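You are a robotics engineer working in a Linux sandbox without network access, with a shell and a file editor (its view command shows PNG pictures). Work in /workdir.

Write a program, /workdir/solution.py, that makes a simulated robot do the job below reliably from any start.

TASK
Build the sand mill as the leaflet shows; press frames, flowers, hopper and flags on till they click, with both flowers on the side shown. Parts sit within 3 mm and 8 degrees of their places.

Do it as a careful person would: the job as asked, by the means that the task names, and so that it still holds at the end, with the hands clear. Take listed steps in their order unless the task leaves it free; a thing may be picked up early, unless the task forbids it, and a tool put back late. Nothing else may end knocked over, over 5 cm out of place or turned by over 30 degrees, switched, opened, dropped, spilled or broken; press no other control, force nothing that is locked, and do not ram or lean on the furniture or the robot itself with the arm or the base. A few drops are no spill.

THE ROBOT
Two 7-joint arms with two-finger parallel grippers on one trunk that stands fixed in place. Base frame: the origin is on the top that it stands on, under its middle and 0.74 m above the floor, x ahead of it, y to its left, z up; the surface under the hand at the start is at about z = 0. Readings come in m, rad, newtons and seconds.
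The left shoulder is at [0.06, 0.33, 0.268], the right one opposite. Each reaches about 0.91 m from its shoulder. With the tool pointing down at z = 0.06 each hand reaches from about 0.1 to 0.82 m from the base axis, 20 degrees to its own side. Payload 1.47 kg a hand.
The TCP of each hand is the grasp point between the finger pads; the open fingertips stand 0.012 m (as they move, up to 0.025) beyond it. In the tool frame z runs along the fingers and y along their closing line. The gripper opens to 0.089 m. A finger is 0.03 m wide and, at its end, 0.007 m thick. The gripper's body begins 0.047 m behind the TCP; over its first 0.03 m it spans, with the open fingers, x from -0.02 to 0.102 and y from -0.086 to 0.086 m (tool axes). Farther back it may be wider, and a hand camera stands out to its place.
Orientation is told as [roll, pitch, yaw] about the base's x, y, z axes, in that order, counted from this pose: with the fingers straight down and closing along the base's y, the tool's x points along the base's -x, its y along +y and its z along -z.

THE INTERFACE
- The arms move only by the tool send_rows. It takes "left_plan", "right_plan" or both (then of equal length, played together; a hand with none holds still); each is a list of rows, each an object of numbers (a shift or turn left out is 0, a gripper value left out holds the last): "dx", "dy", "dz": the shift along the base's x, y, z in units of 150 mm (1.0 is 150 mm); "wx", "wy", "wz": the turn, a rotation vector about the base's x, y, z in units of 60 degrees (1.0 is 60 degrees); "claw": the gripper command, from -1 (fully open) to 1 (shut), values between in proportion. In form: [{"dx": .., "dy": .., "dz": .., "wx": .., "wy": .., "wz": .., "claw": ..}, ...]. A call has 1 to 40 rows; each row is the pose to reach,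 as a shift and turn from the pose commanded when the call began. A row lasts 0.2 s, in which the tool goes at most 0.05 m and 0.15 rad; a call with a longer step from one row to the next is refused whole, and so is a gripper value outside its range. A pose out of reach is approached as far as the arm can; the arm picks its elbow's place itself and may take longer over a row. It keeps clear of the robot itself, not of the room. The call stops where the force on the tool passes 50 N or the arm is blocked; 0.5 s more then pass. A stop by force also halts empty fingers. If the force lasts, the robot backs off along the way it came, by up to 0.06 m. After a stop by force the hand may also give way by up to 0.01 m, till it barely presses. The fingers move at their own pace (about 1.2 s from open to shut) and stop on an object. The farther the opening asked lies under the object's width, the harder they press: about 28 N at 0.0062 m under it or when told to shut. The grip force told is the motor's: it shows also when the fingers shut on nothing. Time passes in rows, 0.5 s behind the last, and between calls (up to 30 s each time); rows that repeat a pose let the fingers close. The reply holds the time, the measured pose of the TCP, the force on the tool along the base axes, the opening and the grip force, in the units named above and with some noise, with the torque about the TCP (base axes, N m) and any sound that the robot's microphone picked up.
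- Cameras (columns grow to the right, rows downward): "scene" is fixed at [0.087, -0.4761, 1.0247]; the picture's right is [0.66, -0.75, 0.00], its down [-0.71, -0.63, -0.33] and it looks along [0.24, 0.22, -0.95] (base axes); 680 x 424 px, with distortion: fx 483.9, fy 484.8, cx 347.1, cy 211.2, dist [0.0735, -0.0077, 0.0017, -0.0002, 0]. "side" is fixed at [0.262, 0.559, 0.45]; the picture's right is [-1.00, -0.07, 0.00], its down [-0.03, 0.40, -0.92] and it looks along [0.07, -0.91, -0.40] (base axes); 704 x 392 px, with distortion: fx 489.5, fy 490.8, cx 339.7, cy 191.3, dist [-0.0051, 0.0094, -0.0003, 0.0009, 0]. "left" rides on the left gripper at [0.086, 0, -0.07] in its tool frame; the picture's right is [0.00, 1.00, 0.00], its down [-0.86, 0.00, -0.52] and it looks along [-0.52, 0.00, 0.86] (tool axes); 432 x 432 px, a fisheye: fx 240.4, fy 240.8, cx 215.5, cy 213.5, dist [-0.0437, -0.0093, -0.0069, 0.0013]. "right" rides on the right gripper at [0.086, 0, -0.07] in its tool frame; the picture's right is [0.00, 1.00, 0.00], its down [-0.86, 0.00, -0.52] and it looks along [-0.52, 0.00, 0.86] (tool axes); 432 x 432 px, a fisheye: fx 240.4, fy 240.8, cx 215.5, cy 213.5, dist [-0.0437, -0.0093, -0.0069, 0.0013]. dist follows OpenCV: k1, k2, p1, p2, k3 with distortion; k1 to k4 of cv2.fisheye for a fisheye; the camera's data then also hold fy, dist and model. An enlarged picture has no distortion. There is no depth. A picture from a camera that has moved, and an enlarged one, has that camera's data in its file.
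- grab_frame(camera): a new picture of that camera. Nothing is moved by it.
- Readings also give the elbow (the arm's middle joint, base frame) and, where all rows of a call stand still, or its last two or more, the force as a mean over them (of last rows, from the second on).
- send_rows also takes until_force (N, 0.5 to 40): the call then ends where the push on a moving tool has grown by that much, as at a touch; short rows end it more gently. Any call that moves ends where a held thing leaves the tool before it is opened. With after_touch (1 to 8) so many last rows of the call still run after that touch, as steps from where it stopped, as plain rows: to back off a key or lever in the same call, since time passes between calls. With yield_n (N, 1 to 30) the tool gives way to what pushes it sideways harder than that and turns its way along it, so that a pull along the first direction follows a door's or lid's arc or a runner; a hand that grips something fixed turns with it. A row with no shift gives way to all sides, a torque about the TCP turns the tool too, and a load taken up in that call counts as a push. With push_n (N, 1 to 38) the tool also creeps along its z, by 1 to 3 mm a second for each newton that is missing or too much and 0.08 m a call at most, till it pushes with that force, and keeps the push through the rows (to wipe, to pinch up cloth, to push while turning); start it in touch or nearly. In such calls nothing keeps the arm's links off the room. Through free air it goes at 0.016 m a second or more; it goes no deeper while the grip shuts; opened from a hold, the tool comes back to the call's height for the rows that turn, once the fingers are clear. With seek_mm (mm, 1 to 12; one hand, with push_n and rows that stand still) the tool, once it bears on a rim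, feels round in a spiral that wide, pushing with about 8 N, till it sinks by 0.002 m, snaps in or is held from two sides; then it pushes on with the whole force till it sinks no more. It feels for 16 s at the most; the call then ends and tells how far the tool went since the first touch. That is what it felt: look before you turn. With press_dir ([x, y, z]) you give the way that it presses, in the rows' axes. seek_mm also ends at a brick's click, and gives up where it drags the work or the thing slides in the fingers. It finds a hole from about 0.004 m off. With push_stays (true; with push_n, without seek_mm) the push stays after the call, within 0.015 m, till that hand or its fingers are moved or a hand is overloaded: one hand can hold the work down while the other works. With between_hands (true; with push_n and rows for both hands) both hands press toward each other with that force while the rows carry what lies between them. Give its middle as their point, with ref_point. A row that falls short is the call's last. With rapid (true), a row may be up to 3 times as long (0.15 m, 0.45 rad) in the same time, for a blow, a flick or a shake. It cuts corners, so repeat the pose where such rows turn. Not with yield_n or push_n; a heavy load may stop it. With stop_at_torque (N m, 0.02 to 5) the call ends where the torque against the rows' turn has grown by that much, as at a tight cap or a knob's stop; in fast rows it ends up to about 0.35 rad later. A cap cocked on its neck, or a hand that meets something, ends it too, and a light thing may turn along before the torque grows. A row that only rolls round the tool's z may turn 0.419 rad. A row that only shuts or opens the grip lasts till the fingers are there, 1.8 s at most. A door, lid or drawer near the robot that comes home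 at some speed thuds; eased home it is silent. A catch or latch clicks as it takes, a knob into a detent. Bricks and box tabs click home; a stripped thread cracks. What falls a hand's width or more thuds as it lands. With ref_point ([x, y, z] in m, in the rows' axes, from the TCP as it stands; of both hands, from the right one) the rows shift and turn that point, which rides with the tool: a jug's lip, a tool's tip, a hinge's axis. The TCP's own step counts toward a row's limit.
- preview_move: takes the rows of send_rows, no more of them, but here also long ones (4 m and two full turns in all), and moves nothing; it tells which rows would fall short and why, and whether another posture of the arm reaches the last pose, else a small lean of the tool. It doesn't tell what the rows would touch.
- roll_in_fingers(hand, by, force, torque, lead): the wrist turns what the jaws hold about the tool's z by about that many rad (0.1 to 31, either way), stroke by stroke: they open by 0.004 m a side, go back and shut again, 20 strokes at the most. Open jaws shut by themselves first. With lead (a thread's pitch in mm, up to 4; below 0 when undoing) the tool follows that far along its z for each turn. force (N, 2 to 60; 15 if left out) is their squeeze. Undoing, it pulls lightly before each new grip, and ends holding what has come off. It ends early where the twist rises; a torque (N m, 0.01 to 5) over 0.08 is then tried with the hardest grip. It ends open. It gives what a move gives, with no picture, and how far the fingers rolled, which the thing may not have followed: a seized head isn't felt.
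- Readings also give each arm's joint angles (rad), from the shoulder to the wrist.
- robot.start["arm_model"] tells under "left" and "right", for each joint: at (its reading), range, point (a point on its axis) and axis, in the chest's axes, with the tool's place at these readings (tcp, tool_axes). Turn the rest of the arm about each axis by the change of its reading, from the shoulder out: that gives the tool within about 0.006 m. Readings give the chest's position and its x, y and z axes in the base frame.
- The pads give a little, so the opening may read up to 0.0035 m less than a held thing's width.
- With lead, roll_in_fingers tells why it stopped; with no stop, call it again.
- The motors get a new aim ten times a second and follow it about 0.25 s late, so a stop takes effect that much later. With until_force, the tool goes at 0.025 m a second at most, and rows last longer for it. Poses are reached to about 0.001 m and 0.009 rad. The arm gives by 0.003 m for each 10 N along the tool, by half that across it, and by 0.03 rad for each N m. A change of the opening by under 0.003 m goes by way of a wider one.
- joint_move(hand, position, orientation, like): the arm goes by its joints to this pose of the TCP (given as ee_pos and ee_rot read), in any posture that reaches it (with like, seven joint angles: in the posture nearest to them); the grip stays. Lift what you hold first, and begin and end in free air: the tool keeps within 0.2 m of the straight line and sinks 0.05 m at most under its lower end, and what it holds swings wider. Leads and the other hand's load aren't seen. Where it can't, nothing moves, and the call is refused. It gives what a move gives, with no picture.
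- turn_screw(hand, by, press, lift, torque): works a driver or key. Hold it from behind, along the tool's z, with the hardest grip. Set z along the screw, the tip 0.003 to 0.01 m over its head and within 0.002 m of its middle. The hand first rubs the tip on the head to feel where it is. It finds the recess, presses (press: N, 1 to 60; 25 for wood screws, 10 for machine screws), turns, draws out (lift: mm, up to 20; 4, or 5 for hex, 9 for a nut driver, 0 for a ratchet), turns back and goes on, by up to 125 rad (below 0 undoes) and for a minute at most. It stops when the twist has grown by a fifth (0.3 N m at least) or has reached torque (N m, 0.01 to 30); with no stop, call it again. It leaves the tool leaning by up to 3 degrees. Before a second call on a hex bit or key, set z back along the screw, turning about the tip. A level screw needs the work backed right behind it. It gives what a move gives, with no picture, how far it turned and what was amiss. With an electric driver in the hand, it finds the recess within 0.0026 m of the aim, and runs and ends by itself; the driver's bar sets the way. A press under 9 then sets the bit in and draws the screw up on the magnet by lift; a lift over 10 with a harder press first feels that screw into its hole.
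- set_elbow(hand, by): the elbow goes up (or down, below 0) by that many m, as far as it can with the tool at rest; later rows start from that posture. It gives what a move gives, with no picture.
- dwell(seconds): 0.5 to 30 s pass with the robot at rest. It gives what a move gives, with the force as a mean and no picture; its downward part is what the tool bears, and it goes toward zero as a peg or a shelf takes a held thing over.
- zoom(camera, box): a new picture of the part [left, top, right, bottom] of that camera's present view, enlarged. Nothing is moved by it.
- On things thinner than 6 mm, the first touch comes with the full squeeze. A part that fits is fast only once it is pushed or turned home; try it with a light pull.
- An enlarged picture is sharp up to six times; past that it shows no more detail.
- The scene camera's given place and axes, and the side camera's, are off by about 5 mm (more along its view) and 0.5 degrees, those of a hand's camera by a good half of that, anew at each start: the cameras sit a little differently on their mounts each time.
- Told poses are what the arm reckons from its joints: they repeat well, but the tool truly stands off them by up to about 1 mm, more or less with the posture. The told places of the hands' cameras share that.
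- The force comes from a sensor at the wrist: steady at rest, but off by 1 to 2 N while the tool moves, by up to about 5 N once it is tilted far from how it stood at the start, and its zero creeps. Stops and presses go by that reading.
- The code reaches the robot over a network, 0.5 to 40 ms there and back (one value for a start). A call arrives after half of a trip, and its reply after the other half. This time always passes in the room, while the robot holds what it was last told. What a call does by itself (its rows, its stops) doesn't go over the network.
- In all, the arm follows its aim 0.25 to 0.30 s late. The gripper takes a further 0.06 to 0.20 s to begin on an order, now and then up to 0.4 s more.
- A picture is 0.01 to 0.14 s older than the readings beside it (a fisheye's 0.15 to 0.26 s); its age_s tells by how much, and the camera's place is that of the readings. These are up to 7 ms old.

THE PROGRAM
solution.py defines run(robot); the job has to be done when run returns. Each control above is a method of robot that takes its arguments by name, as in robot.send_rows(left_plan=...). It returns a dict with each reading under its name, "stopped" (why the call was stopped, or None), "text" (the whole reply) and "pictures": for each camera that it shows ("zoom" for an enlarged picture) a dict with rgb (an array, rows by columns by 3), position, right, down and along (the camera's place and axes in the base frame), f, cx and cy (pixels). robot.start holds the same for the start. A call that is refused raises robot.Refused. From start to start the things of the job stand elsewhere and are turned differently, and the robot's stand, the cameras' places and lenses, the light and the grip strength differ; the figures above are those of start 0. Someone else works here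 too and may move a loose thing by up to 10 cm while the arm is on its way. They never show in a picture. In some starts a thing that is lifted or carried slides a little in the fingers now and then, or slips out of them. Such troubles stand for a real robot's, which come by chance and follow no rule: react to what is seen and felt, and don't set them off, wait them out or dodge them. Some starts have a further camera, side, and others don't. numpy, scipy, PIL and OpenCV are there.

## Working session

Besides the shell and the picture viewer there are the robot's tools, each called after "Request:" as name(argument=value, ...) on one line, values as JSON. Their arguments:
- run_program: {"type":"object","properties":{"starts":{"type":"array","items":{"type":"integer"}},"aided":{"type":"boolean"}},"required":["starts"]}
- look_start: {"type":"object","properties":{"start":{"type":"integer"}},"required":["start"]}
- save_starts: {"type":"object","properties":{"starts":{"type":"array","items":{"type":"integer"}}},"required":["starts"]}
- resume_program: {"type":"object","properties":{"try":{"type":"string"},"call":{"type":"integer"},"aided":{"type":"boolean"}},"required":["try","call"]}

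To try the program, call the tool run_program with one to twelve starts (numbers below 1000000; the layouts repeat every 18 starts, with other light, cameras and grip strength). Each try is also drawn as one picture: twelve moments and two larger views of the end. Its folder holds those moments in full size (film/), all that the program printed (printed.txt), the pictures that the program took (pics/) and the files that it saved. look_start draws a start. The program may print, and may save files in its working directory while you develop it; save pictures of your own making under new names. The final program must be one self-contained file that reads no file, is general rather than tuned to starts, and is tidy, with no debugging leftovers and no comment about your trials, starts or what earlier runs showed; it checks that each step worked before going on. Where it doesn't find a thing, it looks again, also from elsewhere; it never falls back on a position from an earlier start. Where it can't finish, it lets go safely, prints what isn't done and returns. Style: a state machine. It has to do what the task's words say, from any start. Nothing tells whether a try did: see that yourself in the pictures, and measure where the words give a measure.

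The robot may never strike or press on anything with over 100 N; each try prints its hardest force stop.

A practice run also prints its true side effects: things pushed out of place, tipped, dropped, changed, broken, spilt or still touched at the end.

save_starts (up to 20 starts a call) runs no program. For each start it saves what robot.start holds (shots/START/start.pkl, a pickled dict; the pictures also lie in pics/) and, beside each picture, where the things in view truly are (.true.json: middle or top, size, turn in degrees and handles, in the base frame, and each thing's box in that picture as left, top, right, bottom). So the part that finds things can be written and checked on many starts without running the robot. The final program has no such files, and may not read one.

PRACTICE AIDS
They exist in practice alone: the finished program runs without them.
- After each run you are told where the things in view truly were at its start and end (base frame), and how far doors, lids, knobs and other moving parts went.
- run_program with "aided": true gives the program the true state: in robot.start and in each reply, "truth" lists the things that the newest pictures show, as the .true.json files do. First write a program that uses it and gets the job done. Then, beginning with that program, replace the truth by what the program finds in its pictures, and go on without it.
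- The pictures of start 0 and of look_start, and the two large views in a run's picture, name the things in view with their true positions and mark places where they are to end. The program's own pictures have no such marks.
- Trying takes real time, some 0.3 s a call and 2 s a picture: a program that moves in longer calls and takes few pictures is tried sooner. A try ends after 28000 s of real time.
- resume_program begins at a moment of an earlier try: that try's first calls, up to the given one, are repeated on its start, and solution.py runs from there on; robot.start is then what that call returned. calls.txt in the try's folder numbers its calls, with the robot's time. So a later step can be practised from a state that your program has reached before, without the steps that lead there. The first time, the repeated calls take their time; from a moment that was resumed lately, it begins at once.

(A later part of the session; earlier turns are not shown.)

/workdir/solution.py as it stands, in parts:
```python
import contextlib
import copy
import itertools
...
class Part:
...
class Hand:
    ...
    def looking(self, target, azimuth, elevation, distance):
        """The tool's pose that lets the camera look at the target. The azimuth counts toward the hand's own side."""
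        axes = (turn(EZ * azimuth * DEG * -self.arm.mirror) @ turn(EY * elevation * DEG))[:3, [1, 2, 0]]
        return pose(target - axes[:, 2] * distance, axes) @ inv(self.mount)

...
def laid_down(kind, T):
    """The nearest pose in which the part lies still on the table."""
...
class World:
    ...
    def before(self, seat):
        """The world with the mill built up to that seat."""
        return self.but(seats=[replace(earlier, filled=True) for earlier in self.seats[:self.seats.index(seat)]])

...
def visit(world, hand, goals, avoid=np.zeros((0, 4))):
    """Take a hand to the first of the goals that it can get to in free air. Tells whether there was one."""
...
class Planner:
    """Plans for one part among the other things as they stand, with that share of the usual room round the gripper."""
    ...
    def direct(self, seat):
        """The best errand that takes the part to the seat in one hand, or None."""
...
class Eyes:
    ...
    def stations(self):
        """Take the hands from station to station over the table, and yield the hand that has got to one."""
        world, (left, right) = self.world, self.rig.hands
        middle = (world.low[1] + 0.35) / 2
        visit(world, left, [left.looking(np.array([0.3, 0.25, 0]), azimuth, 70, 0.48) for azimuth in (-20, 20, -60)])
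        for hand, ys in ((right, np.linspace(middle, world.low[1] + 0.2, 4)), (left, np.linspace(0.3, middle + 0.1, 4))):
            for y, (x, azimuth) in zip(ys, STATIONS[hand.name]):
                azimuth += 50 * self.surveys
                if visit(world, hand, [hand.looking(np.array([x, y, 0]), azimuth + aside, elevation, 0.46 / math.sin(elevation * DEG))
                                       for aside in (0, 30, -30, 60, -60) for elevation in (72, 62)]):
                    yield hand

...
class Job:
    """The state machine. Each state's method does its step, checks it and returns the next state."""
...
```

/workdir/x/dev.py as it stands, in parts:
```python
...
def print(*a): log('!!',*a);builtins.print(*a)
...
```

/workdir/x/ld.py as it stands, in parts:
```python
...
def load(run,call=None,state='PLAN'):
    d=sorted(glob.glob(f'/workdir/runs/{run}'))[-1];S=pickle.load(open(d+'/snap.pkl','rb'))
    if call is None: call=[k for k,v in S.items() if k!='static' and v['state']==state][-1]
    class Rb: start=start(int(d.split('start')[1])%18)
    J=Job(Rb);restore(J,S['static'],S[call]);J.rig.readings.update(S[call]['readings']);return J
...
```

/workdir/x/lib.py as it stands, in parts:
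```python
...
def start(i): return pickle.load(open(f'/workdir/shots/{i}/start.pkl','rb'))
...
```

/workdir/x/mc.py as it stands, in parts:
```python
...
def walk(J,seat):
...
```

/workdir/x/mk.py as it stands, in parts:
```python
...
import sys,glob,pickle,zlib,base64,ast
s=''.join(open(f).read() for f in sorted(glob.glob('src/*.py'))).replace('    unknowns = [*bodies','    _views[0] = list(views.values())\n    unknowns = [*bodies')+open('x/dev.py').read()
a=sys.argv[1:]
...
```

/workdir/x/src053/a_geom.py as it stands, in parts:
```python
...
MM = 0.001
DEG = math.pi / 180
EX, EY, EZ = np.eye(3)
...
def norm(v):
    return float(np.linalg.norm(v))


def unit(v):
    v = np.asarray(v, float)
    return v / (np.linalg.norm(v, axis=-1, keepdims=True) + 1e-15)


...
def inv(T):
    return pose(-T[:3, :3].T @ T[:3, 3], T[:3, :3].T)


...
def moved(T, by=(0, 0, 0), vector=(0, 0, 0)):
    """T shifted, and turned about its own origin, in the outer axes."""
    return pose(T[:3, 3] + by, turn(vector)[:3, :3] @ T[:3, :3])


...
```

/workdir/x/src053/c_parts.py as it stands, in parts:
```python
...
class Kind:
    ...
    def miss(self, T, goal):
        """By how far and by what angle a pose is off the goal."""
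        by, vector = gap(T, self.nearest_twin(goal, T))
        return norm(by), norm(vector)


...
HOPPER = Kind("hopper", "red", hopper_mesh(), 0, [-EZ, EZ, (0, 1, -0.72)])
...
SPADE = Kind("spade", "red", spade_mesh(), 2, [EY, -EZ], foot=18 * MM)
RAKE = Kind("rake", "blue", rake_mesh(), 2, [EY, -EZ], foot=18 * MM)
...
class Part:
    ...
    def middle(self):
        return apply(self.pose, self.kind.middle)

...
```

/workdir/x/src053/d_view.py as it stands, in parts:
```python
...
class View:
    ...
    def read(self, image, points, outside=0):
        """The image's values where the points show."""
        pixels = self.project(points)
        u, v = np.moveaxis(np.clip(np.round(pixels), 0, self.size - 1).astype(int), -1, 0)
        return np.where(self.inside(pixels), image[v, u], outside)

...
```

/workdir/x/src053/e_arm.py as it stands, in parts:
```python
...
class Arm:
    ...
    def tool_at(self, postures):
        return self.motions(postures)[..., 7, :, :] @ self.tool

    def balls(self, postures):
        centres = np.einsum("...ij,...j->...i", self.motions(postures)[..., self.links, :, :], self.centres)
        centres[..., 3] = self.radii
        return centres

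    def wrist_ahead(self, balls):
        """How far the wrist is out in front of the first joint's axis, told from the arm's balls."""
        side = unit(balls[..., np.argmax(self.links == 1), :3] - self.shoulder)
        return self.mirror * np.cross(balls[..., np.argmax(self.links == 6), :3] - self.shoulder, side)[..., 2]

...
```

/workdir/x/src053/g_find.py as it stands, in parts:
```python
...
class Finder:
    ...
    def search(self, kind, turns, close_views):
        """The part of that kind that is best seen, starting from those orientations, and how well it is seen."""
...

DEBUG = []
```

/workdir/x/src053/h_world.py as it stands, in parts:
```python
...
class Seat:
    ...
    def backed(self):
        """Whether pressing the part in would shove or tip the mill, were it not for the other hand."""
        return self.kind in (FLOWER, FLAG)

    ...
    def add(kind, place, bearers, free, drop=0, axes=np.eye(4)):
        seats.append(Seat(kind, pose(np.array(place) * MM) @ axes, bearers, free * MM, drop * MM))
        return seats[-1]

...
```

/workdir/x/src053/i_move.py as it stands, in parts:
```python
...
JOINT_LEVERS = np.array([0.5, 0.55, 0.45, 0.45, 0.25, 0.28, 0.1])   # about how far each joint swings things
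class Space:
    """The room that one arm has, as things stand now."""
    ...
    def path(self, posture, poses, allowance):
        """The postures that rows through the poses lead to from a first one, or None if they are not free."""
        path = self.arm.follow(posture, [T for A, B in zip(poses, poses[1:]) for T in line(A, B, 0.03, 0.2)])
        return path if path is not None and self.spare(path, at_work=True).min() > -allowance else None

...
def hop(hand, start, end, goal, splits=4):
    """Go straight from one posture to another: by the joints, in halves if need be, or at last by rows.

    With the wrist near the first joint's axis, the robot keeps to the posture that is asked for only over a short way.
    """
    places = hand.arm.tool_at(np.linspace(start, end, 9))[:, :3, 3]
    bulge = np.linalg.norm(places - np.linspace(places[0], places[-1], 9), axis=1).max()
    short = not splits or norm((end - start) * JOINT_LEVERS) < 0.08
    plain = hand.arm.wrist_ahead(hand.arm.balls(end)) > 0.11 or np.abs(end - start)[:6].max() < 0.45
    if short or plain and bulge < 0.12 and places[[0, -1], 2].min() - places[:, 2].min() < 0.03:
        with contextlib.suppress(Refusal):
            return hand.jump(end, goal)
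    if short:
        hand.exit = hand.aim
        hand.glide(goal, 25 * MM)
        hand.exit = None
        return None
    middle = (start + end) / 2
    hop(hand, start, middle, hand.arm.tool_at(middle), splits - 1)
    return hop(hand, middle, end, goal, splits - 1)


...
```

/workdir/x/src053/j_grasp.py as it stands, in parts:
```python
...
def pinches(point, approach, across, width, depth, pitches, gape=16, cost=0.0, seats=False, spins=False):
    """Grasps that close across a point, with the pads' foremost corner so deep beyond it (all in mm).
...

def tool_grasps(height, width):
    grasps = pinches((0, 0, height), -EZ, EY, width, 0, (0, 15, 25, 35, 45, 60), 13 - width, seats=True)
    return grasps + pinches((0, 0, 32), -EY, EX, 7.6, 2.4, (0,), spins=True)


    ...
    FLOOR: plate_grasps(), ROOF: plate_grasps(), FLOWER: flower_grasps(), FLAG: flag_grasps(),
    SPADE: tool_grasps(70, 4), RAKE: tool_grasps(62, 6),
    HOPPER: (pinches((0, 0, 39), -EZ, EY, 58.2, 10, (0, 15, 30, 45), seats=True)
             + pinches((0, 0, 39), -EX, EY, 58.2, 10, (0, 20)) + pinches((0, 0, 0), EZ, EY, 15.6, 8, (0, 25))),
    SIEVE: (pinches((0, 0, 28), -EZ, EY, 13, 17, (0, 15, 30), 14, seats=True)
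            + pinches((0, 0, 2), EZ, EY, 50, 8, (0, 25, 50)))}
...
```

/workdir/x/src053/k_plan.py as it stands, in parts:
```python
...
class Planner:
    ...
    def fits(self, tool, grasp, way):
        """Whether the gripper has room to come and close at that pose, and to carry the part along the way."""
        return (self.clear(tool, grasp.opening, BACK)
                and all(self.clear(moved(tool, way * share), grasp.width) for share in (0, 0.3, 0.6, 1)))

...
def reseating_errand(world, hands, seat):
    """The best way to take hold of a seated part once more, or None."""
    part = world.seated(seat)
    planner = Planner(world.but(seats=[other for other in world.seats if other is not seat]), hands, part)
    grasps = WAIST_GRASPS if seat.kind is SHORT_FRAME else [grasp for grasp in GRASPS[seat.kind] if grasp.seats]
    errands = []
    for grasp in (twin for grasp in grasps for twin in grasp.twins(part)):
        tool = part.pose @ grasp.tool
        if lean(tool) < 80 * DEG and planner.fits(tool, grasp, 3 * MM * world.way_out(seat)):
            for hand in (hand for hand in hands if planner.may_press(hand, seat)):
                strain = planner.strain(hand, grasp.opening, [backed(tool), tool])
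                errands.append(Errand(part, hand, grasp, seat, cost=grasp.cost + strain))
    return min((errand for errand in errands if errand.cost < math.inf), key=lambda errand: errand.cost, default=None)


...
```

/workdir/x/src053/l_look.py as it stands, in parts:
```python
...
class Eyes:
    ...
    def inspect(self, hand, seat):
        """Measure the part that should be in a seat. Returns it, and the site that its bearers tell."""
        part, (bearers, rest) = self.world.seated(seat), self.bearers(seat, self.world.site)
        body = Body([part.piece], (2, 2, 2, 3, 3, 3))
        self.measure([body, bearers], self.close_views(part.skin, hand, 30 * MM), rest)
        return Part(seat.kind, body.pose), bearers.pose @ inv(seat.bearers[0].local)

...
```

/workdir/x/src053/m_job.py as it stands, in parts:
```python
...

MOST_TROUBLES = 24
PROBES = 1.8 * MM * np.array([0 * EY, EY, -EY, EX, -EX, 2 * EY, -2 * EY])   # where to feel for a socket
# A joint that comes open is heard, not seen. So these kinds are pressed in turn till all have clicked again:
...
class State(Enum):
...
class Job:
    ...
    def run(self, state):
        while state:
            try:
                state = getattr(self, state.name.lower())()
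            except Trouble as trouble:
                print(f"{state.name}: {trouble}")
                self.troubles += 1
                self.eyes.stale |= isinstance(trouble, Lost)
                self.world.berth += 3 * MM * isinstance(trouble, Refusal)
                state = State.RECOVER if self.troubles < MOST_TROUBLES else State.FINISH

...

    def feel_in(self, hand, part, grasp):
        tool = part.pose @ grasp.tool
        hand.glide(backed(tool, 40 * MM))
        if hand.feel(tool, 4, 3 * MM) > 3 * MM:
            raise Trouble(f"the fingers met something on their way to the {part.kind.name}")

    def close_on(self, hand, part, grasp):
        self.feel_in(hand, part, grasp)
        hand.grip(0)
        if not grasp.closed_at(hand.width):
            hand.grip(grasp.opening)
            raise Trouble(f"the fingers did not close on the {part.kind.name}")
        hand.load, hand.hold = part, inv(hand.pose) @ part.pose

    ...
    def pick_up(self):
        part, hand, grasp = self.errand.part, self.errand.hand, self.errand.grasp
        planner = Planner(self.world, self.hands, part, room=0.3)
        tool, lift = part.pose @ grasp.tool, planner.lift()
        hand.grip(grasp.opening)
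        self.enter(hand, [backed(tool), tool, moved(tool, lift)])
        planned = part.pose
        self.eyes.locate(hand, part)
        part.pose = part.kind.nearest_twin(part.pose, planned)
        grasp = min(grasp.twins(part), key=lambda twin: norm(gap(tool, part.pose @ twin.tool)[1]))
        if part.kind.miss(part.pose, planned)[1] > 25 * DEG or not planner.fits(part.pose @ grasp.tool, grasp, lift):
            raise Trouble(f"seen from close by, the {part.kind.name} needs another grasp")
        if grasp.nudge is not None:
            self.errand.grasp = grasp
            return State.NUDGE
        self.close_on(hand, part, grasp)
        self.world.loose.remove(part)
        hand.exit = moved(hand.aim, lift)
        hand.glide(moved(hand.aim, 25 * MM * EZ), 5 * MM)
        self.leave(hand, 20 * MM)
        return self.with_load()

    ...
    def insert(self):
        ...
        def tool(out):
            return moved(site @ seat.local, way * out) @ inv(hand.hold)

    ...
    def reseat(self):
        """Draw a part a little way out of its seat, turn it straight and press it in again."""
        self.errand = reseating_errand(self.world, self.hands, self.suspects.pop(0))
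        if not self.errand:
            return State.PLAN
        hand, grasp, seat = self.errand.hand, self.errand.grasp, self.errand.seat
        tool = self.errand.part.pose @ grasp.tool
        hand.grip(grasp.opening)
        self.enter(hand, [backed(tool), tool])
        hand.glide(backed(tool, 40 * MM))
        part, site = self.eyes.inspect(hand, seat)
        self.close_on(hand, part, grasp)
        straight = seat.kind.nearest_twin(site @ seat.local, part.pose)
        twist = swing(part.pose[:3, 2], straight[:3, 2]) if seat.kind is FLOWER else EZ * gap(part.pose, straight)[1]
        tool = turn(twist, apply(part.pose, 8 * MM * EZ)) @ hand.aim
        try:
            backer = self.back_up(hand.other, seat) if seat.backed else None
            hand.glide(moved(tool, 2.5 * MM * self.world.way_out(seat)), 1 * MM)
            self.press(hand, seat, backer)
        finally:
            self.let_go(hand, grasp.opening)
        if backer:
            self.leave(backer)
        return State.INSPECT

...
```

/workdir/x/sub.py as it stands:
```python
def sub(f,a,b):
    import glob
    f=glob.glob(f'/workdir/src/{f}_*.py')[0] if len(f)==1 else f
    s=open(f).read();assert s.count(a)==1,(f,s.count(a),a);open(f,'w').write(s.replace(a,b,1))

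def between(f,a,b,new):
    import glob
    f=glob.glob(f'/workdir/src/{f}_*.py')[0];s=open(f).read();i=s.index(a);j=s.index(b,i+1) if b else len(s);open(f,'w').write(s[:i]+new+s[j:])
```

```bash
cd /workdir; export OMP_NUM_THREADS=1
cat > /tmp/e.py <<'E'
import sys;sys.path.insert(0,'x')
from sub import *
sub('i','''    With the wrist near the first joint's axis, the robot keeps to the posture that is asked for only over a short way.
    """
    places = hand.arm.tool_at(np.linspace(start, end, 9))[:, :3, 3]
    bulge = np.linalg.norm(places - np.linspace(places[0], places[-1], 9), axis=1).max()
    short = not splits or norm((end - start) * JOINT_LEVERS) < 0.08
    plain = hand.arm.wrist_ahead(hand.arm.balls(end)) > 0.11 or np.abs(end - start)[:6].max() < 0.45
    if short or plain and bulge < 0.12 and places[[0, -1], 2].min() - places[:, 2].min() < 0.03:
''','''    With the wrist near the first joint's axis, the robot keeps to the posture that is asked for only over a short way.
    It also tilts a load evenly, and so leaves the straight way unless that does the same.
    """
    tools = hand.arm.tool_at(np.linspace(start, end, 9))
    places, ups = tools[:, :3, 3], tools[:, 2, :3]
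    bulge = np.linalg.norm(places - np.linspace(places[0], places[-1], 9), axis=1).max()
    sag = places[[0, -1], 2].min() - places[:, 2].min()
    even = not hand.load or np.linalg.norm(ups - unit(np.linspace(ups[0], ups[-1], 9)), axis=1).max() < 3 * DEG
    short = not splits or norm((end - start) * JOINT_LEVERS) < 0.08
    plain = hand.arm.wrist_ahead(hand.arm.balls(end)) > 0.11 or np.abs(end - start)[:6].max() < 0.45
    if short or plain and even and bulge < 0.12 and sag < 0.03:
''')
sub('j','''def tool_grasps(height''','''def hopper_grasps():
    """Where the gripper must lean over a neighbour, the pads go less deep and a little past the middle."""
    grasps = pinches((0, 0, 39), -EZ, EY, 58.2, 10, (0, 15, 30, 45), seats=True)
    grasps += pinches((0, 0, 39), -EZ, EY, 58.2, 6, (22,), 10, cost=1, seats=True)
    grasps += [grasp for grasp in pinches((9, 0, 39), -EZ, EY, 58.2, 6, (24, 27, 30, 36), 10, cost=1, seats=True)
               if grasp.tool[0, 2] > 0]
    return grasps + pinches((0, 0, 39), -EX, EY, 58.2, 10, (0, 20)) + pinches((0, 0, 0), EZ, EY, 15.6, 8, (0, 25))


def tool_grasps(height''')
sub('j','''    SPADE: tool_grasps(70, 4), RAKE: tool_grasps(62, 6),
    HOPPER: (pinches((0, 0, 39), -EZ, EY, 58.2, 10, (0, 15, 30, 45), seats=True)
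             + pinches((0, 0, 39), -EX, EY, 58.2, 10, (0, 20)) + pinches((0, 0, 0), EZ, EY, 15.6, 8, (0, 25))),
''','''    SPADE: tool_grasps(70, 4), RAKE: tool_grasps(62, 6), HOPPER: hopper_grasps(),
''')
sub('m','''                self.troubles += 1
''','''                self.troubles += 5 if state is State.PLAN else 1
''')
sub('m','''MOST_TROUBLES = 24
''','''MOST_TROUBLES = 28   # then it gives up; finding no way to go on counts as five
''')
sub('m','''    def feel_in(self, hand, part, grasp):
''','''    def has_room(self, hand, tool):
        """Whether rows take the hand in to that pose without its arm touching anything."""
        return Space(self.world, hand).path(hand.posture, [hand.aim, backed(tool, 40 * MM), tool], 12 * MM) is not None

    def feel_in(self, hand, part, grasp):
''')
sub('m','''        if part.kind.miss(part.pose, planned)[1] > 25 * DEG or not planner.fits(part.pose @ grasp.tool, grasp, lift):
''','''        tool = part.pose @ grasp.tool
        if part.kind.miss(part.pose, planned)[1] > 25 * DEG or not (planner.fits(tool, grasp, lift) and self.has_room(hand, tool)):
''')
sub('m','''        part, site = self.eyes.inspect(hand, seat)
        self.close_on(hand, part, grasp)
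''','''        part, site = self.eyes.inspect(hand, seat)
        if not self.has_room(hand, part.pose @ grasp.tool):
            grasp = replace(grasp, tool=inv(part.pose) @ moved(tool, part.middle - self.errand.part.middle))
        self.close_on(hand, part, grasp)
''')
import re
s=open('src/g_find.py').read()
s=re.sub(r'\n +DEBUG\.append.*','',s);s=s.replace('DEBUG = []\n','').rstrip('\n')+'\n\n\n';open('src/g_find.py','w').write(s)
s=open('x/dev.py').read();open('x/dev.py','w').write('DEBUG=[]\n'+s)
E
python3 /tmp/e.py; cat x/lib.py | head -20; cat x/mk.py; for f in src/*.py; do tail -c 4 $f | od -c | head -1; done; python3 x/t1.py 053_start159:446 053_start159:479 053_start159:510  053_start159:568 053_start159:598; grep -n '^== .* PLAN' runs/044_start105/out.txt | sed -n 12,22p; cat src/b_mesh.py src/c_parts.py | head -280
```

```text
import glob,pickle,json,sys,time
exec(''.join(open(f).read() for f in sorted(glob.glob('/workdir/src/*.py'))))
np.set_printoptions(suppress=True,precision=3,linewidth=170)
def start(i): return pickle.load(open(f'/workdir/shots/{i}/start.pkl','rb'))
def arms(i):
    s=start(i);c=pose(s["chest position"], np.array(s["chest axes"]).T);return {h:Arm(s['arm_model'][h],c) for h in('left','right')}
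def P3(T): return '(%s | %s)'%(' '.join('%.1f'%v for v in T[:3,3]/MM),' '.join('%.1f'%v for v in Rotation.from_matrix(T[:3,:3]).as_euler('xyz',degrees=True)))
def D3(A,B):
    d=gap(A,B);return '[%s | %s]'%(' '.join('%.2f'%v for v in d[0]/MM),' '.join('%.2f'%v for v in d[1]/DEG))
import warnings;warnings.filterwarnings('ignore',message='Gimbal')
PAL=np.array([(128,128,128),(0,0,0),(255,255,255),(160,120,80),(0,200,0),(0,180,180),(0,0,255),(150,0,200),(255,120,200),(255,0,0),(255,128,0),(255,255,0)],np.uint8)
def show(ims,cols,name='m0.png',size=(300,300)):
    ims=[cv2.resize(np.ascontiguousarray(i),size,interpolation=cv2.INTER_AREA) for i in ims];ims+=[0*ims[0]]*(-len(ims)%cols)
    cv2.imwrite(name,np.concatenate([np.concatenate(ims[k:k+cols],1) for k in range(0,len(ims),cols)])[...,::-1])
# python3 x/mk.py [extra] [run call]
import sys,glob,pickle,zlib,base64,ast
s=''.join(open(f).read() for f in sorted(glob.glob('src/*.py'))).replace('    unknowns = [*bodies','    _views[0] = list(views.values())\n    unknowns = [*bodies')+open('x/dev.py').read()
a=sys.argv[1:]
if a and not a[0][0].isdigit(): s+=open(f'x/{a.pop(0)}.py').read()
if a:
    d=glob.glob(f'runs/{a[0]}*');assert len(d)==1,d
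    S=pickle.load(open(d[0]+'/snap.pkl','rb'));s+=f"\nRESUME={base64.b64encode(zlib.compress(pickle.dumps((S['static'],S[int(a[1])],int(a[1])))))!r}\n"
ast.parse(s);open('solution.py','w').write(s)
0000000   i  \n  \n  \n
0000000   t  \n  \n  \n
0000000   s  \n  \n  \n
0000000   )  \n  \n  \n
0000000   ]  \n  \n  \n
0000000   )  \n  \n  \n
0000000   ]  \n  \n  \n
0000000   )  \n  \n  \n
0000000   h  \n  \n  \n
0000000   ]  \n  \n  \n
0000000   )  \n  \n  \n
0000000   )  \n  \n  \n
0000000   E   Y   )  \n
load 9.858218431472778
{'base': 48, 'blue frame': 160, 'teal frame': 190, 'yellow wheel': 84, 'orange wheel': 72, 'floor': 154, 'roof': 162, 'spade': 86, 'rake': 86, 'flower': 96, 'hopper': 52, 'sieve': 84, 'flag': 324}
053_start159 hopper
 => hopper right   tight 0 (393.0 -497.1 58.1 | -0.0 -27.0 -103.3) w 0.0582 cost 3.5 27s
053_start159 hopper
 => hopper right   tight 0 (393.7 -496.5 58.1 | -0.0 -27.0 -100.2) w 0.0582 cost 3.5 27s
053_start159 hopper
 => hopper right   tight 1 (393.3 -497.3 58.2 | 0.0 -27.0 -111.4) w 0.0582 cost 3.6 69s
053_start159 hopper
 => hopper right   tight 0 (394.0 -496.6 58.2 | -0.0 -27.0 -106.1) w 0.0582 cost 3.5 27s
053_start159 hopper
 => hopper right   tight 1 (394.1 -496.5 58.1 | -0.0 -27.0 -109.1) w 0.0582 cost 3.5 73s
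413:== 422 PLAN clicks 3
459:== 466 PLAN clicks 4
482:== 494 PLAN clicks 4
505:== 522 PLAN clicks 4
528:== 550 PLAN clicks 4
561:== 581 PLAN clicks 5
594:== 612 PLAN clicks 5
624:== 640 PLAN clicks 5
684:== 700 PLAN clicks 6
704:== 721 PLAN clicks 6
765:== 782 PLAN clicks 7
# ---------------------------------------------------------------------------
# Meshes: triangles that hide things, and edges that pictures are matched to
# ---------------------------------------------------------------------------

@dataclass
class Mesh:
    triangles: np.ndarray   # n x 3 corners
    edges: np.ndarray       # n x (two ends, the normals of the two faces)

    def __add__(self, other):
        return Mesh(np.concatenate([self.triangles, other.triangles]),
                    np.concatenate([self.edges, other.edges]))

    def at(self, T):
        ends, normals = apply(T, self.edges[:, :2]), self.edges[:, 2:] @ T[:3, :3].T
        return Mesh(apply(T, self.triangles), np.concatenate([ends, normals], 1))

    def edgeless(self):
        return Mesh(self.triangles, self.edges[:0])

    def copies(self, xs, ys=(0,)):
        return sum((self.at(shift(x, y)) for x in xs for y in ys), NOTHING)


NOTHING = Mesh(np.zeros((0, 3, 3)), np.zeros((0, 4, 3)))


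def circle(r, n=24):
    a = np.arange(n) * 2 * math.pi / n
    return r * np.c_[np.cos(a), np.sin(a)]


def oblong(x, y, r=0.0):
    """Outline with half sides x and y and corners of radius r."""
    arcs = np.linspace(0, math.pi / 2, 6) if r else [0]
    return np.array([[sx * (x - r) + r * math.cos(a + k * math.pi / 2),
                      sy * (y - r) + r * math.sin(a + k * math.pi / 2)]
                     for k, (sx, sy) in enumerate([(1, 1), (-1, 1), (-1, -1), (1, -1)]) for a in arcs])


def mirrored(half):
    return np.array(list(half) + [(-x, y) for x, y in reversed(half)], float)


def loft(levels):
    """The solid through outlines (counter-clockwise), each given with its height."""
    rings = np.array([np.c_[outline, np.full(len(outline), z)] for outline, z in levels])
    ahead = np.roll(rings, -1, 1)
    faces = unit(np.cross(ahead[1:] - rings[:-1], rings[1:] - ahead[:-1]))
    flat = np.broadcast_to(EZ, rings[:1].shape)
    around = np.stack([rings, ahead, np.concatenate([-flat, faces]), np.concatenate([faces, flat])], 2)
    along = np.stack([rings[:-1], rings[1:], np.roll(faces, 1, 1), faces], 2)
    triangles = [np.stack([rings[:-1], ahead[:-1], ahead[1:]], 2).reshape(-1, 3, 3),
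                 np.stack([rings[:-1], ahead[1:], rings[1:]], 2).reshape(-1, 3, 3)]
    for ring, order in ((rings[0], -1), (rings[-1], 1)):
        outline = ring[:, :2].astype(np.float32)
        triangles += [t[None, ::order] for t in ring[Delaunay(outline).simplices]
                      if cv2.pointPolygonTest(outline, tuple(t.mean(0)[:2]), False) > 0]
    return Mesh(np.concatenate(triangles), np.concatenate([around.reshape(-1, 4, 3), along.reshape(-1, 4, 3)]))


def prism(outline, low, high):
    return loft([(outline, low), (outline, high)])


def lathe(*profile, n=20):
    return loft([(circle(r, n), z) for r, z in profile])


def slab(outline, half):
    """A plate that stands in the xz plane."""
    return prism(np.asarray(outline, float), -half, half).at(turn(EX * 90 * DEG))


def hole(outline, z, facing=1):
    """The rim of a hole in a level face."""
    ring = np.c_[outline, np.full(len(outline), z)]
    normal = np.broadcast_to(facing * EZ, ring.shape)
    return Mesh(NOTHING.triangles, np.stack([ring, np.roll(ring, -1, 0), normal, 0 * normal], 1))


def hidden(points, eye, triangles, slack=0.6 * MM):
    """Which of the points lie behind a triangle as seen from the eye."""
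    a, b, c = np.moveaxis(triangles - eye, 1, 0)
    sides = np.stack([np.cross(b, a), np.cross(c, b), np.cross(a, c)])
    volume = (sides[0] * c).sum(1)
    sides, volume = sides[:, volume > 1e-13].astype(np.float32), volume[volume > 1e-13].astype(np.float32)
    rays = points - eye
    rays = (rays - slack * unit(rays)).astype(np.float32)
    out = np.zeros(len(points), bool)
    for i in range(0, len(points), 256):
        u, v, w = (rays[i:i + 256] @ side.T for side in sides)
        out[i:i + 256] = ((np.minimum(np.minimum(u, v), w) >= 0) & (u + v + w > volume)).any(1)
    return out


# ---------------------------------------------------------------------------
# The kit's parts, drawn in millimetres. Each part's origin is where it seats.
# ---------------------------------------------------------------------------

def in_metres(mesh):
    return Mesh(mesh.triangles * MM, mesh.edges * np.array([MM, MM, 1, 1])[:, None])


def base_mesh():
    wall = [(1.1, 0), (0, 10.5), (0.45, 11.55), (1.5, 12), (2.55, 11.55), (3, 10.5), (3.3, 5.5), (3.9, 4.4), (5, 4)]
    tray = loft([(oblong(80 - d, 57.5 - d, 12 - d), z) for d, z in wall])
    slot = prism(oblong(9, 30), 4, 16) + hole(oblong(4.45, 20.45), 16)
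    socket = prism(circle(9), 4, 28) + hole(circle(4.3), 28)
    return tray + slot.copies((-30, 30)) + socket.copies((-62, 62), (40,))


def frame_mesh(tenon, notch, top):
    outline = mirrored([(tenon, -10), (tenon, 0), (27.8, 0), (23.8, notch), (27.8, top),
                        (12, top), (3.8, notch + 11.5), (3.8, notch)])
    peg = lathe((2.95, top), (2.95, top + 5.6), (1.8, top + 7.2), n=12)
    return slab(outline, 3.85) + peg.copies((-21, 21))


def wheel_mesh(r):
    discs = prism(circle(r, 32), -19, -17) + prism(circle(r, 32), 17, 19)
    paddles = prism(circle(r - 2, 8), -17, 17).edgeless()
    short_end = lathe((2, -36), (3, -34.5), (3, -25), (6.5, -25), (6.5, -19), n=16)
    long_end = lathe((6.5, 19), (6.5, 25), (3, 25), (3, 45.5), (2, 47), n=16)
    return discs + paddles + short_end + long_end


def plate_mesh(collar, bore, opening, opening_x):
    mesh = prism(oblong(50, 29), 0, 12) + prism(circle(collar), 12, 16)
    for z, collar_z, facing in ((12, 16, 1), (0, 0, -1)):
        mesh += hole(circle(bore), collar_z, facing) + hole(opening, z, facing).copies((-opening_x, opening_x))
        mesh += hole(circle(3.65, 12), z, facing).copies((-30, 30), (-21, 21))
    return mesh


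def flower_mesh():
    petal = np.linspace(-90 * DEG, 90 * DEG, 9)[:-1]
    outline = np.array([[12.75 * math.cos(b) + 7.3 * math.cos(a + b), 12.75 * math.sin(b) + 7.3 * math.sin(a + b)]
                        for b in np.arange(6) * 60 * DEG for a in petal])
    return prism(circle(7.4), 0, 9) + prism(outline, 9, 14) + prism(circle(9), 14, 15) + hole(circle(6), 15)


def hopper_mesh():
    return lathe((6.8, 0), (7.8, 1.5), (7.8, 9), (13.4, 9), (29.1, 31.2), (29.1, 47), (26.6, 47),
                 (26.6, 35.2), (20.5, 35.2), (4.5, 9), n=32)


def sieve_mesh():
    return prism(circle(25, 32), 0, 3.5) + lathe((6.5, 3.5), (6.5, 26), (5.1, 28), n=16)


POLE = lathe((2, -9), (3, -7.5), (3, 0), (5.6, 0), (5.6, 3), (3.4, 3), (3.4, 72), n=16)
PENNANT = slab([(2, 48.5), (25, 58.5), (2, 68.5)], 1).at(turn(EZ * 90 * DEG))


def handle_mesh(length):
    return lathe((2.8, 0), (3.8, 1.5), (3.8, length), n=16)


def spade_mesh():
    return handle_mesh(58.8) + slab(mirrored([(7.8, 58.8), (14.5, 64), (14.5, 87.5), (6, 98)]), 1.9)


def rake_mesh():
    head = prism(oblong(15.9, 2.8), 59.7, 70.2) + prism(oblong(1.8, 1.8), 70.2, 88).copies(np.linspace(-14, 14, 4))
    return handle_mesh(59.7) + head


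def stand_mesh():
    """The holder of the tools, with its pegs for the flowers and the block beside it."""
    pegs = prism(circle(3, 8), 22, 30).copies((-120,), (-33, 33))
    return prism(oblong(95, 52) - (45, 0), 0, 22) + pegs + prism(oblong(28, 28) + (60, 139), 0, 14)


def overturned(z):
    """A half turn about the x direction at that height."""
    return turn(EX * math.pi, EZ * z * MM)


def spread(points, size):
    """Indices of the points thinned to one for each cube of that size."""
    return np.unique(np.round(points / size).astype(int), axis=0, return_index=True)[1]


class Kind:
    """One kind of part: its colour and shape, how many turns about z leave it alike (0: any)
    and which of its directions may point down when it lies or stands still.
    Its double is a half turn after which it looks nearly the same. Its holder hides it up to the height of its foot."""

    def __init__(self, name, colour, mesh, folds, rests, count=1, double=None, foot=-math.inf):
        self.name, self.colour, self.folds, self.count, self.foot = name, colour, folds, count, foot
        self.lookalikes = [np.eye(4)] + ([] if double is None else [double])
        self.mesh = in_metres(mesh)
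        edges = self.mesh.edges
        pieces = np.maximum(1, np.round(np.linalg.norm(edges[:, 1] - edges[:, 0], axis=1) / (1.8 * MM))).astype(int)
        share = np.concatenate([(np.arange(n) + 0.5) / n for n in pieces])[:, None]
        edges = np.repeat(edges, pieces, 0)
        self.edge_points = edges[:, 0] * (1 - share) + edges[:, 1] * share
        self.edge_ways = np.concatenate([unit(edges[:, 1:2] - edges[:, :1]), edges[:, 2:]], 1)
        skin = []
        for corners in self.mesh.triangles:
            n = math.ceil(np.linalg.norm(corners - np.roll(corners, 1, 0), axis=1).max() / (2 * MM))
            i, j = np.triu_indices(n + 1)
            skin.append(np.c_[i, j - i, n - j] / n @ corners)
        skin = np.concatenate([self.mesh.triangles.reshape(-1, 3)] + skin)
        self.skin = skin[spread(skin, 3 * MM)]
        self.middle = (skin.min(0) + skin.max(0)) / 2
        self.radius = float(np.linalg.norm(skin - self.middle, axis=1).max())
        hull = ConvexHull(self.mesh.triangles.reshape(-1, 3))
        self.corners = hull.points[hull.vertices]
        self.twins = np.array([turn(EZ * a) for a in np.linspace(0, 2 * math.pi, folds or 24, endpoint=False)])
        self.rests = [turn(swing(unit(down), -EZ)) for down in rests]

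    def nearest_twin(self, T, like):
        """Of the poses that look the same as T, the one turned most like another."""
        between = T[:3, :3].T @ like[:3, :3]
        angle = math.atan2(between[1, 0] - between[0, 1], between[0, 0] + between[1, 1])
        if self.folds:
            angle = round(angle * self.folds / (2 * math.pi)) * 2 * math.pi / self.folds
        return T @ turn(EZ * angle)

    def miss(self, T, goal):
        """By how far and by what angle a pose is off the goal."""
        by, vector = gap(T, self.nearest_twin(goal, T))
        return norm(by), norm(vector)


BASE = Kind("base", "green", base_mesh(), 1, [-EZ], double=turn(EZ * math.pi))
TALL_FRAME = Kind("blue frame", "blue", frame_mesh(19.8, 36.6, 79.8), 2, [EY, -EZ], count=2)
SHORT_FRAME = Kind("teal frame", "teal", frame_mesh(10.8, 27.8, 61.8), 2, [EY, -EZ], count=2)
BIG_WHEEL = Kind("yellow wheel", "yellow", wheel_mesh(32), 0, [EY, (0, 1, -1.8), (0, 1, 1.1)], double=overturned(0))
SMALL_WHEEL = Kind("orange wheel", "orange", wheel_mesh(24), 0, [EY, (0, 1, -1.3), (0, 1, 0.8)], double=overturned(0))
FLOOR = Kind("floor", "white", plate_mesh(16, 13, oblong(4.5, 11.5), 30), 2, [-EZ, EZ, EY], double=overturned(6))
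ROOF = Kind("roof", "purple", plate_mesh(12, 8.6, circle(3.5, 12), 42), 2, [-EZ, EZ, EY], double=overturned(6))
FLOWER = Kind("flower", "pink", flower_mesh(), 6, [-EZ, EZ, (0, 1, -1.3)], count=2, double=overturned(11.5))
HOPPER = Kind("hopper", "red", hopper_mesh(), 0, [-EZ, EZ, (0, 1, -0.72)])
SIEVE = Kind("sieve", "white", sieve_mesh(), 0, [-EZ, (0, 1, 0.82)])
FLAG = Kind("flag", "yellow", POLE + PENNANT, 1, [(1, 0.12, 0.03), (-1, 0.12, 0.03), (0.6, -1, 0.03), (-0.6, -1, 0.03)],
            count=2)
SPADE = Kind("spade", "red", spade_mesh(), 2, [EY, -EZ], foot=18 * MM)
RAKE = Kind("rake", "blue", rake_mesh(), 2, [EY, -EZ], foot=18 * MM)
RACK = Kind("rack", "wood", prism(oblong(36, 98), 0, 16), 2, [-EZ])
STAND = Kind("stand", "wood", stand_mesh(), 1, [-EZ])
LEAFLET = Kind("leaflet", "white", prism(oblong(1, 210), 9, 307).at(turn(EY * 30 * DEG)), 1, [-EZ])
KIT = [BASE, ROOF, FLOOR, BIG_WHEEL, SMALL_WHEEL, HOPPER, TALL_FRAME, SHORT_FRAME, SIEVE, FLOWER, SPADE, RAKE, FLAG]
# Parts that stand upright in or on a holder, and how high their origin is there.
HELD_AT = {TALL_FRAME: 16 * MM, SHORT_FRAME: 16 * MM, SPADE: 4 * MM, RAKE: 4 * MM, FLOWER: 22 * MM}


@dataclass(eq=False)
class Part:
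    kind: Kind
    pose: np.ndarray
    setbacks: tuple = ()   # the errands for it that went wrong
    asides: int = 0        # how often it has been set aside

    @property
    def piece(self):
        return self.kind, self.pose

    @property
    def skin(self):
        return apply(self.pose, self.kind.skin)

    @property
    def middle(self):
        return apply(self.pose, self.kind.middle)

    @property
    def in_holder(self):
        return self.pose[2, 2] > 0.85 and abs(self.pose[2, 3] - HELD_AT.get(self.kind, math.inf)) < 0.42 * self.kind.radius
```

```bash
cd /workdir; python3 x/mk.py 053_start159 446; python3 -m pyflakes solution.py 2>&1 | head -3
```

```text
python3.13: No module named pyflakes
```

Request:
resume_program(try="053_start159", call=446, aided=true)

```text
start 159: the program ran to its end; ended at 1154 s after 314 calls; force stops 0; side effects: none; picture: runs/054_start159/film.png
truly, at the start (base frame, m): green mill base middle [0.263, -0.097, 0.014], turned -18.0 degrees; white mill floor middle [0.301, -0.25, 0.008], turned -78.0 degrees; purple mill roof middle [0.518, -0.417, 0.008], turned -98.0 degrees; yellow mill wheel middle [0.217, 0.052, 0.031], turned 174.0 degrees; orange mill wheel middle [0.146, 0.174, 0.023], turned -165.0 degrees; red toy spade middle [0.39, -0.362, 0.053], turned -90.0 degrees; blue toy rake middle [0.39, -0.428, 0.048], turned -90.0 degrees; white sieve middle [0.454, -0.129, 0.014], turned 63.0 degrees; tall blue frame middle [0.395, 0.24, 0.055], turned -90.0 degrees; short teal frame middle [0.395, 0.19, 0.046], turned -90.0 degrees; tall blue frame middle [0.395, 0.14, 0.055], turned -90.0 degrees; short teal frame middle [0.395, 0.09, 0.046], turned -90.0 degrees; pink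 flower middle [0.283, -0.369, 0.03], turned -88.0 degrees; yellow flag middle [0.284, -0.241, 0.017], turned -30.0 degrees; pink flower middle [0.27, -0.428, 0.03], turned -90.0 degrees; yellow flag middle [0.193, -0.367, 0.004], turned -130.0 degrees
truly, at the end (base frame, m): green mill base middle [0.318, -0.097, 0.014], turned -89.0 degrees; white mill floor middle [0.318, -0.097, 0.104], turned -89.0 degrees; purple mill roof middle [0.317, -0.097, 0.178], turned 91.0 degrees; yellow mill wheel middle [0.318, -0.104, 0.056], turned -179.0 degrees; orange mill wheel middle [0.318, -0.104, 0.139], turned -178.0 degrees; red toy spade middle [0.358, -0.035, 0.053], turned -90.0 degrees; blue toy rake middle [0.359, -0.159, 0.048], turned 90.0 degrees; white sieve middle [0.317, -0.096, 0.226], turned 69.0 degrees; tall blue frame middle [0.318, -0.067, 0.055], turned -89.0 degrees; short teal frame middle [0.318, -0.127, 0.138], turned -89.0 degrees; tall blue frame middle [0.318, -0.127, 0.055], turned -89.0 degrees; short teal frame middle [0.317, -0.067, 0.138], turned -89.0 degrees; pink flower middle [0.319, -0.144, 0.056], turned 1.0 degrees; yellow flag middle [0.328, -0.139, 0.214], turned -88.0 degrees; pink flower middle [0.319, -0.144, 0.139], turned 3.0 degrees; yellow flag middle [0.327, -0.055, 0.214], turned -89.0 degrees
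```

```bash
cd /workdir; grep '^!!\|^==' runs/054_start159/out.txt | cut -c1-140; python3 - <<'E'
import ast,glob,re
s=''.join(open(f).read() for f in sorted(glob.glob('src/*.py')))
t=ast.parse(s);names=set()
for n in ast.walk(t):
    if isinstance(n,(ast.FunctionDef,ast.ClassDef)): names.add(n.name)
    elif isinstance(n,ast.Name) and isinstance(n.ctx,ast.Store): names.add(n.id)
    elif isinstance(n,ast.Attribute) and isinstance(n.ctx,ast.Store): names.add(n.attr)
    elif isinstance(n,ast.arg): names.add(n.arg)
    elif isinstance(n,ast.alias): names.add(n.asname or n.name)
print('unused',[n for n in names if len(re.findall(r'\b'+n+r'\b',s))<2])
print([l for l in s.split('\n') if len(l)>132]);print([l.strip() for l in s.split('\n') if re.search(r'open\(|pickle|imwrite|print\(',l)])
E
cat src/d_view.py | grep -n '#\|"""' | cut -c1-170
```

```text
== 449 PLAN clicks 4
== 449 PICK_UP clicks 4 hopper right seat 11  (392.9 -497.7 -0.1 | 0.0 0.0 16.7) lean 26 cost 3.5
== 460 INSERT clicks 4
== 480 INSPECT clicks 5
== 483 PLAN clicks 5
== 483 PICK_UP clicks 5 spade right seat 12  (391.3 -362.6 3.9 | -0.6 -0.7 89.3) lean 24 cost 2.3
== 494 INSERT clicks 5
== 511 INSPECT clicks 5
== 514 PLAN clicks 5
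== 514 PICK_UP clicks 5 rake right seat 13  (391.9 -429.4 4.1 | -2.3 -0.6 92.2) lean 44 cost 4.9
== 525 INSERT clicks 5
== 544 INSPECT clicks 5
== 547 PLAN clicks 5
== 547 PICK_UP clicks 5 flag left seat 14 HO (177.6 -132.8 5.6 | -109.0 84.1 -3.7) lean 1 cost 0.4
== 558 HAND_OVER clicks 5
== 576 INSERT clicks 5
== 606 INSPECT clicks 6
== 609 PLAN clicks 6
== 609 PICK_UP clicks 6 flag left seat None  (185.6 -336.3 5.9 | -98.4 -78.1 -141.3) lean 15 cost 3.7
== 621 PUT_DOWN clicks 6
== 630 PLAN clicks 6
== 630 PICK_UP clicks 6 flag right seat 15 HO (191.8 -94.8 5.5 | -110.9 -85.1 142.2) lean 1 cost 2.3
== 643 HAND_OVER clicks 6
== 664 INSERT clicks 6
== 695 INSPECT clicks 7
== 698 PLAN clicks 7
== 698 PICK_UP clicks 7 sieve left seat 16  (454.7 -129.6 0.1 | -0.0 -0.1 26.8) lean 0 cost 0.1
== 709 INSERT clicks 7
== 727 INSPECT clicks 7
== 730 PLAN clicks 7
== 730 PRESS_HOME clicks 7
== 758 PLAN clicks 9
== 758 FINISH clicks 9
unused ['hand_over', 'reseat', 'press_home', 'finish', '__add__', 'recover', 'pick_up']
['        handy = (T for T in spots if seat and Planner(self.world.before(seat), self.spaces, Part(kind, laid_down(kind, T))).direct(seat))', '                if visit(world, hand, [hand.looking(np.array([x, y, 0]), azimuth + aside, elevation, 0.46 / math.sin(elevation * DEG))']
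['print(f"{state.name}: {trouble}")', 'print(f"Not done: the {seat.kind.name} is not in its place")', 'print(f"Not done: {self.open_joints()} of the joints did not click")']
1:# ---------------------------------------------------------------------------
2:# Pictures, and fitting the parts' edges to them
3:# ---------------------------------------------------------------------------
5:HUES = {  # from, to (degrees) and least saturation
9:SHADES = {"white": "other", "blue": "teal", "pink": "red"}   # what some colours turn into out of the light
15:    """What is learnt about a camera: how it sits off its told place, and its white balance."""
28:    """A picture with its camera, and the grippers (triangles) and arms (balls) that may hide things in it."""
61:        """For each pixel, its index in COLOURS."""
77:        """Set the camera's white balance by the table's wood."""
111:        """The image's values where the points show."""
117:        """Which points lie in the picture, hidden neither by the robot nor by the triangles."""
136:    """The visible edge points of some parts in a view, and the picture's edges across each."""
180:        """Where the nearest edges lie (pixels across), how sure each is, and its weight in a fit."""
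188:        """Pixels across for each shift and turn of the points in that frame."""
194:    """Pieces (kind, pose) that move as one in a fit.
198:    """
221:    """Move the bodies (and the cameras' mounts, if given) till their edges lie on those of the views.
224:    """
```

```bash
cd /workdir; export OMP_NUM_THREADS=1; cat > /tmp/e.py <<'E'
import sys;sys.path.insert(0,'x')
from sub import *
sub('a','import contextlib\n','''"""Builds the sand mill with two arms, in the leaflet's order.

The hands' cameras look the table over, and models of the parts are fitted to the edges in their pictures. Then a
state machine (Job, at the end of the file) fetches part after part, if need be by way of the other hand, sights it
against its seat, presses it in till it is heard to click and checks how it sits. Whatever goes wrong raises Trouble,
after which the hands back out, look again and plan anew.
"""

import contextlib
''')
sub('k','''        handy = (T for T in spots if seat and Planner(self.world.before(seat), self.spaces, Part(kind, laid_down(kind, T))).direct(seat))
''','''        handy = (T for T in spots
                 if seat and Planner(self.world.before(seat), self.spaces, Part(kind, laid_down(kind, T))).direct(seat))
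''')
sub('l','''                azimuth += 50 * self.surveys
                if visit(world, hand, [hand.looking(np.array([x, y, 0]), azimuth + aside, elevation, 0.46 / math.sin(elevation * DEG))
''','''                spot, azimuth = np.array([x, y, 0]), azimuth + 50 * self.surveys
                if visit(world, hand, [hand.looking(spot, azimuth + aside, elevation, 0.46 / math.sin(elevation * DEG))
''')
E
python3 /tmp/e.py; cat src/*.py > solution.py; rm -rf x/src055; cp -r src x/src055; python3 -c "
import solution,pickle
class R: start=pickle.load(open('shots/0/start.pkl','rb'))
J=solution.Job(R);print(J.world.low,J.world.high)"; grep -c DEBUG solution.py; sed -n '/def stations/,/yield hand/p' solution.py
```

```text
[-0.064 -0.736] [0.736 0.722]
0
    def stations(self):
        """Take the hands from station to station over the table, and yield the hand that has got to one."""
        world, (left, right) = self.world, self.rig.hands
        middle = (world.low[1] + 0.35) / 2
        visit(world, left, [left.looking(np.array([0.3, 0.25, 0]), azimuth, 70, 0.48) for azimuth in (-20, 20, -60)])
        for hand, ys in ((right, np.linspace(middle, world.low[1] + 0.2, 4)), (left, np.linspace(0.3, middle + 0.1, 4))):
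            for y, (x, azimuth) in zip(ys, STATIONS[hand.name]):
                spot, azimuth = np.array([x, y, 0]), azimuth + 50 * self.surveys
                if visit(world, hand, [hand.looking(spot, azimuth + aside, elevation, 0.46 / math.sin(elevation * DEG))
                                       for aside in (0, 30, -30, 60, -60) for elevation in (72, 62)]):
                    yield hand
```

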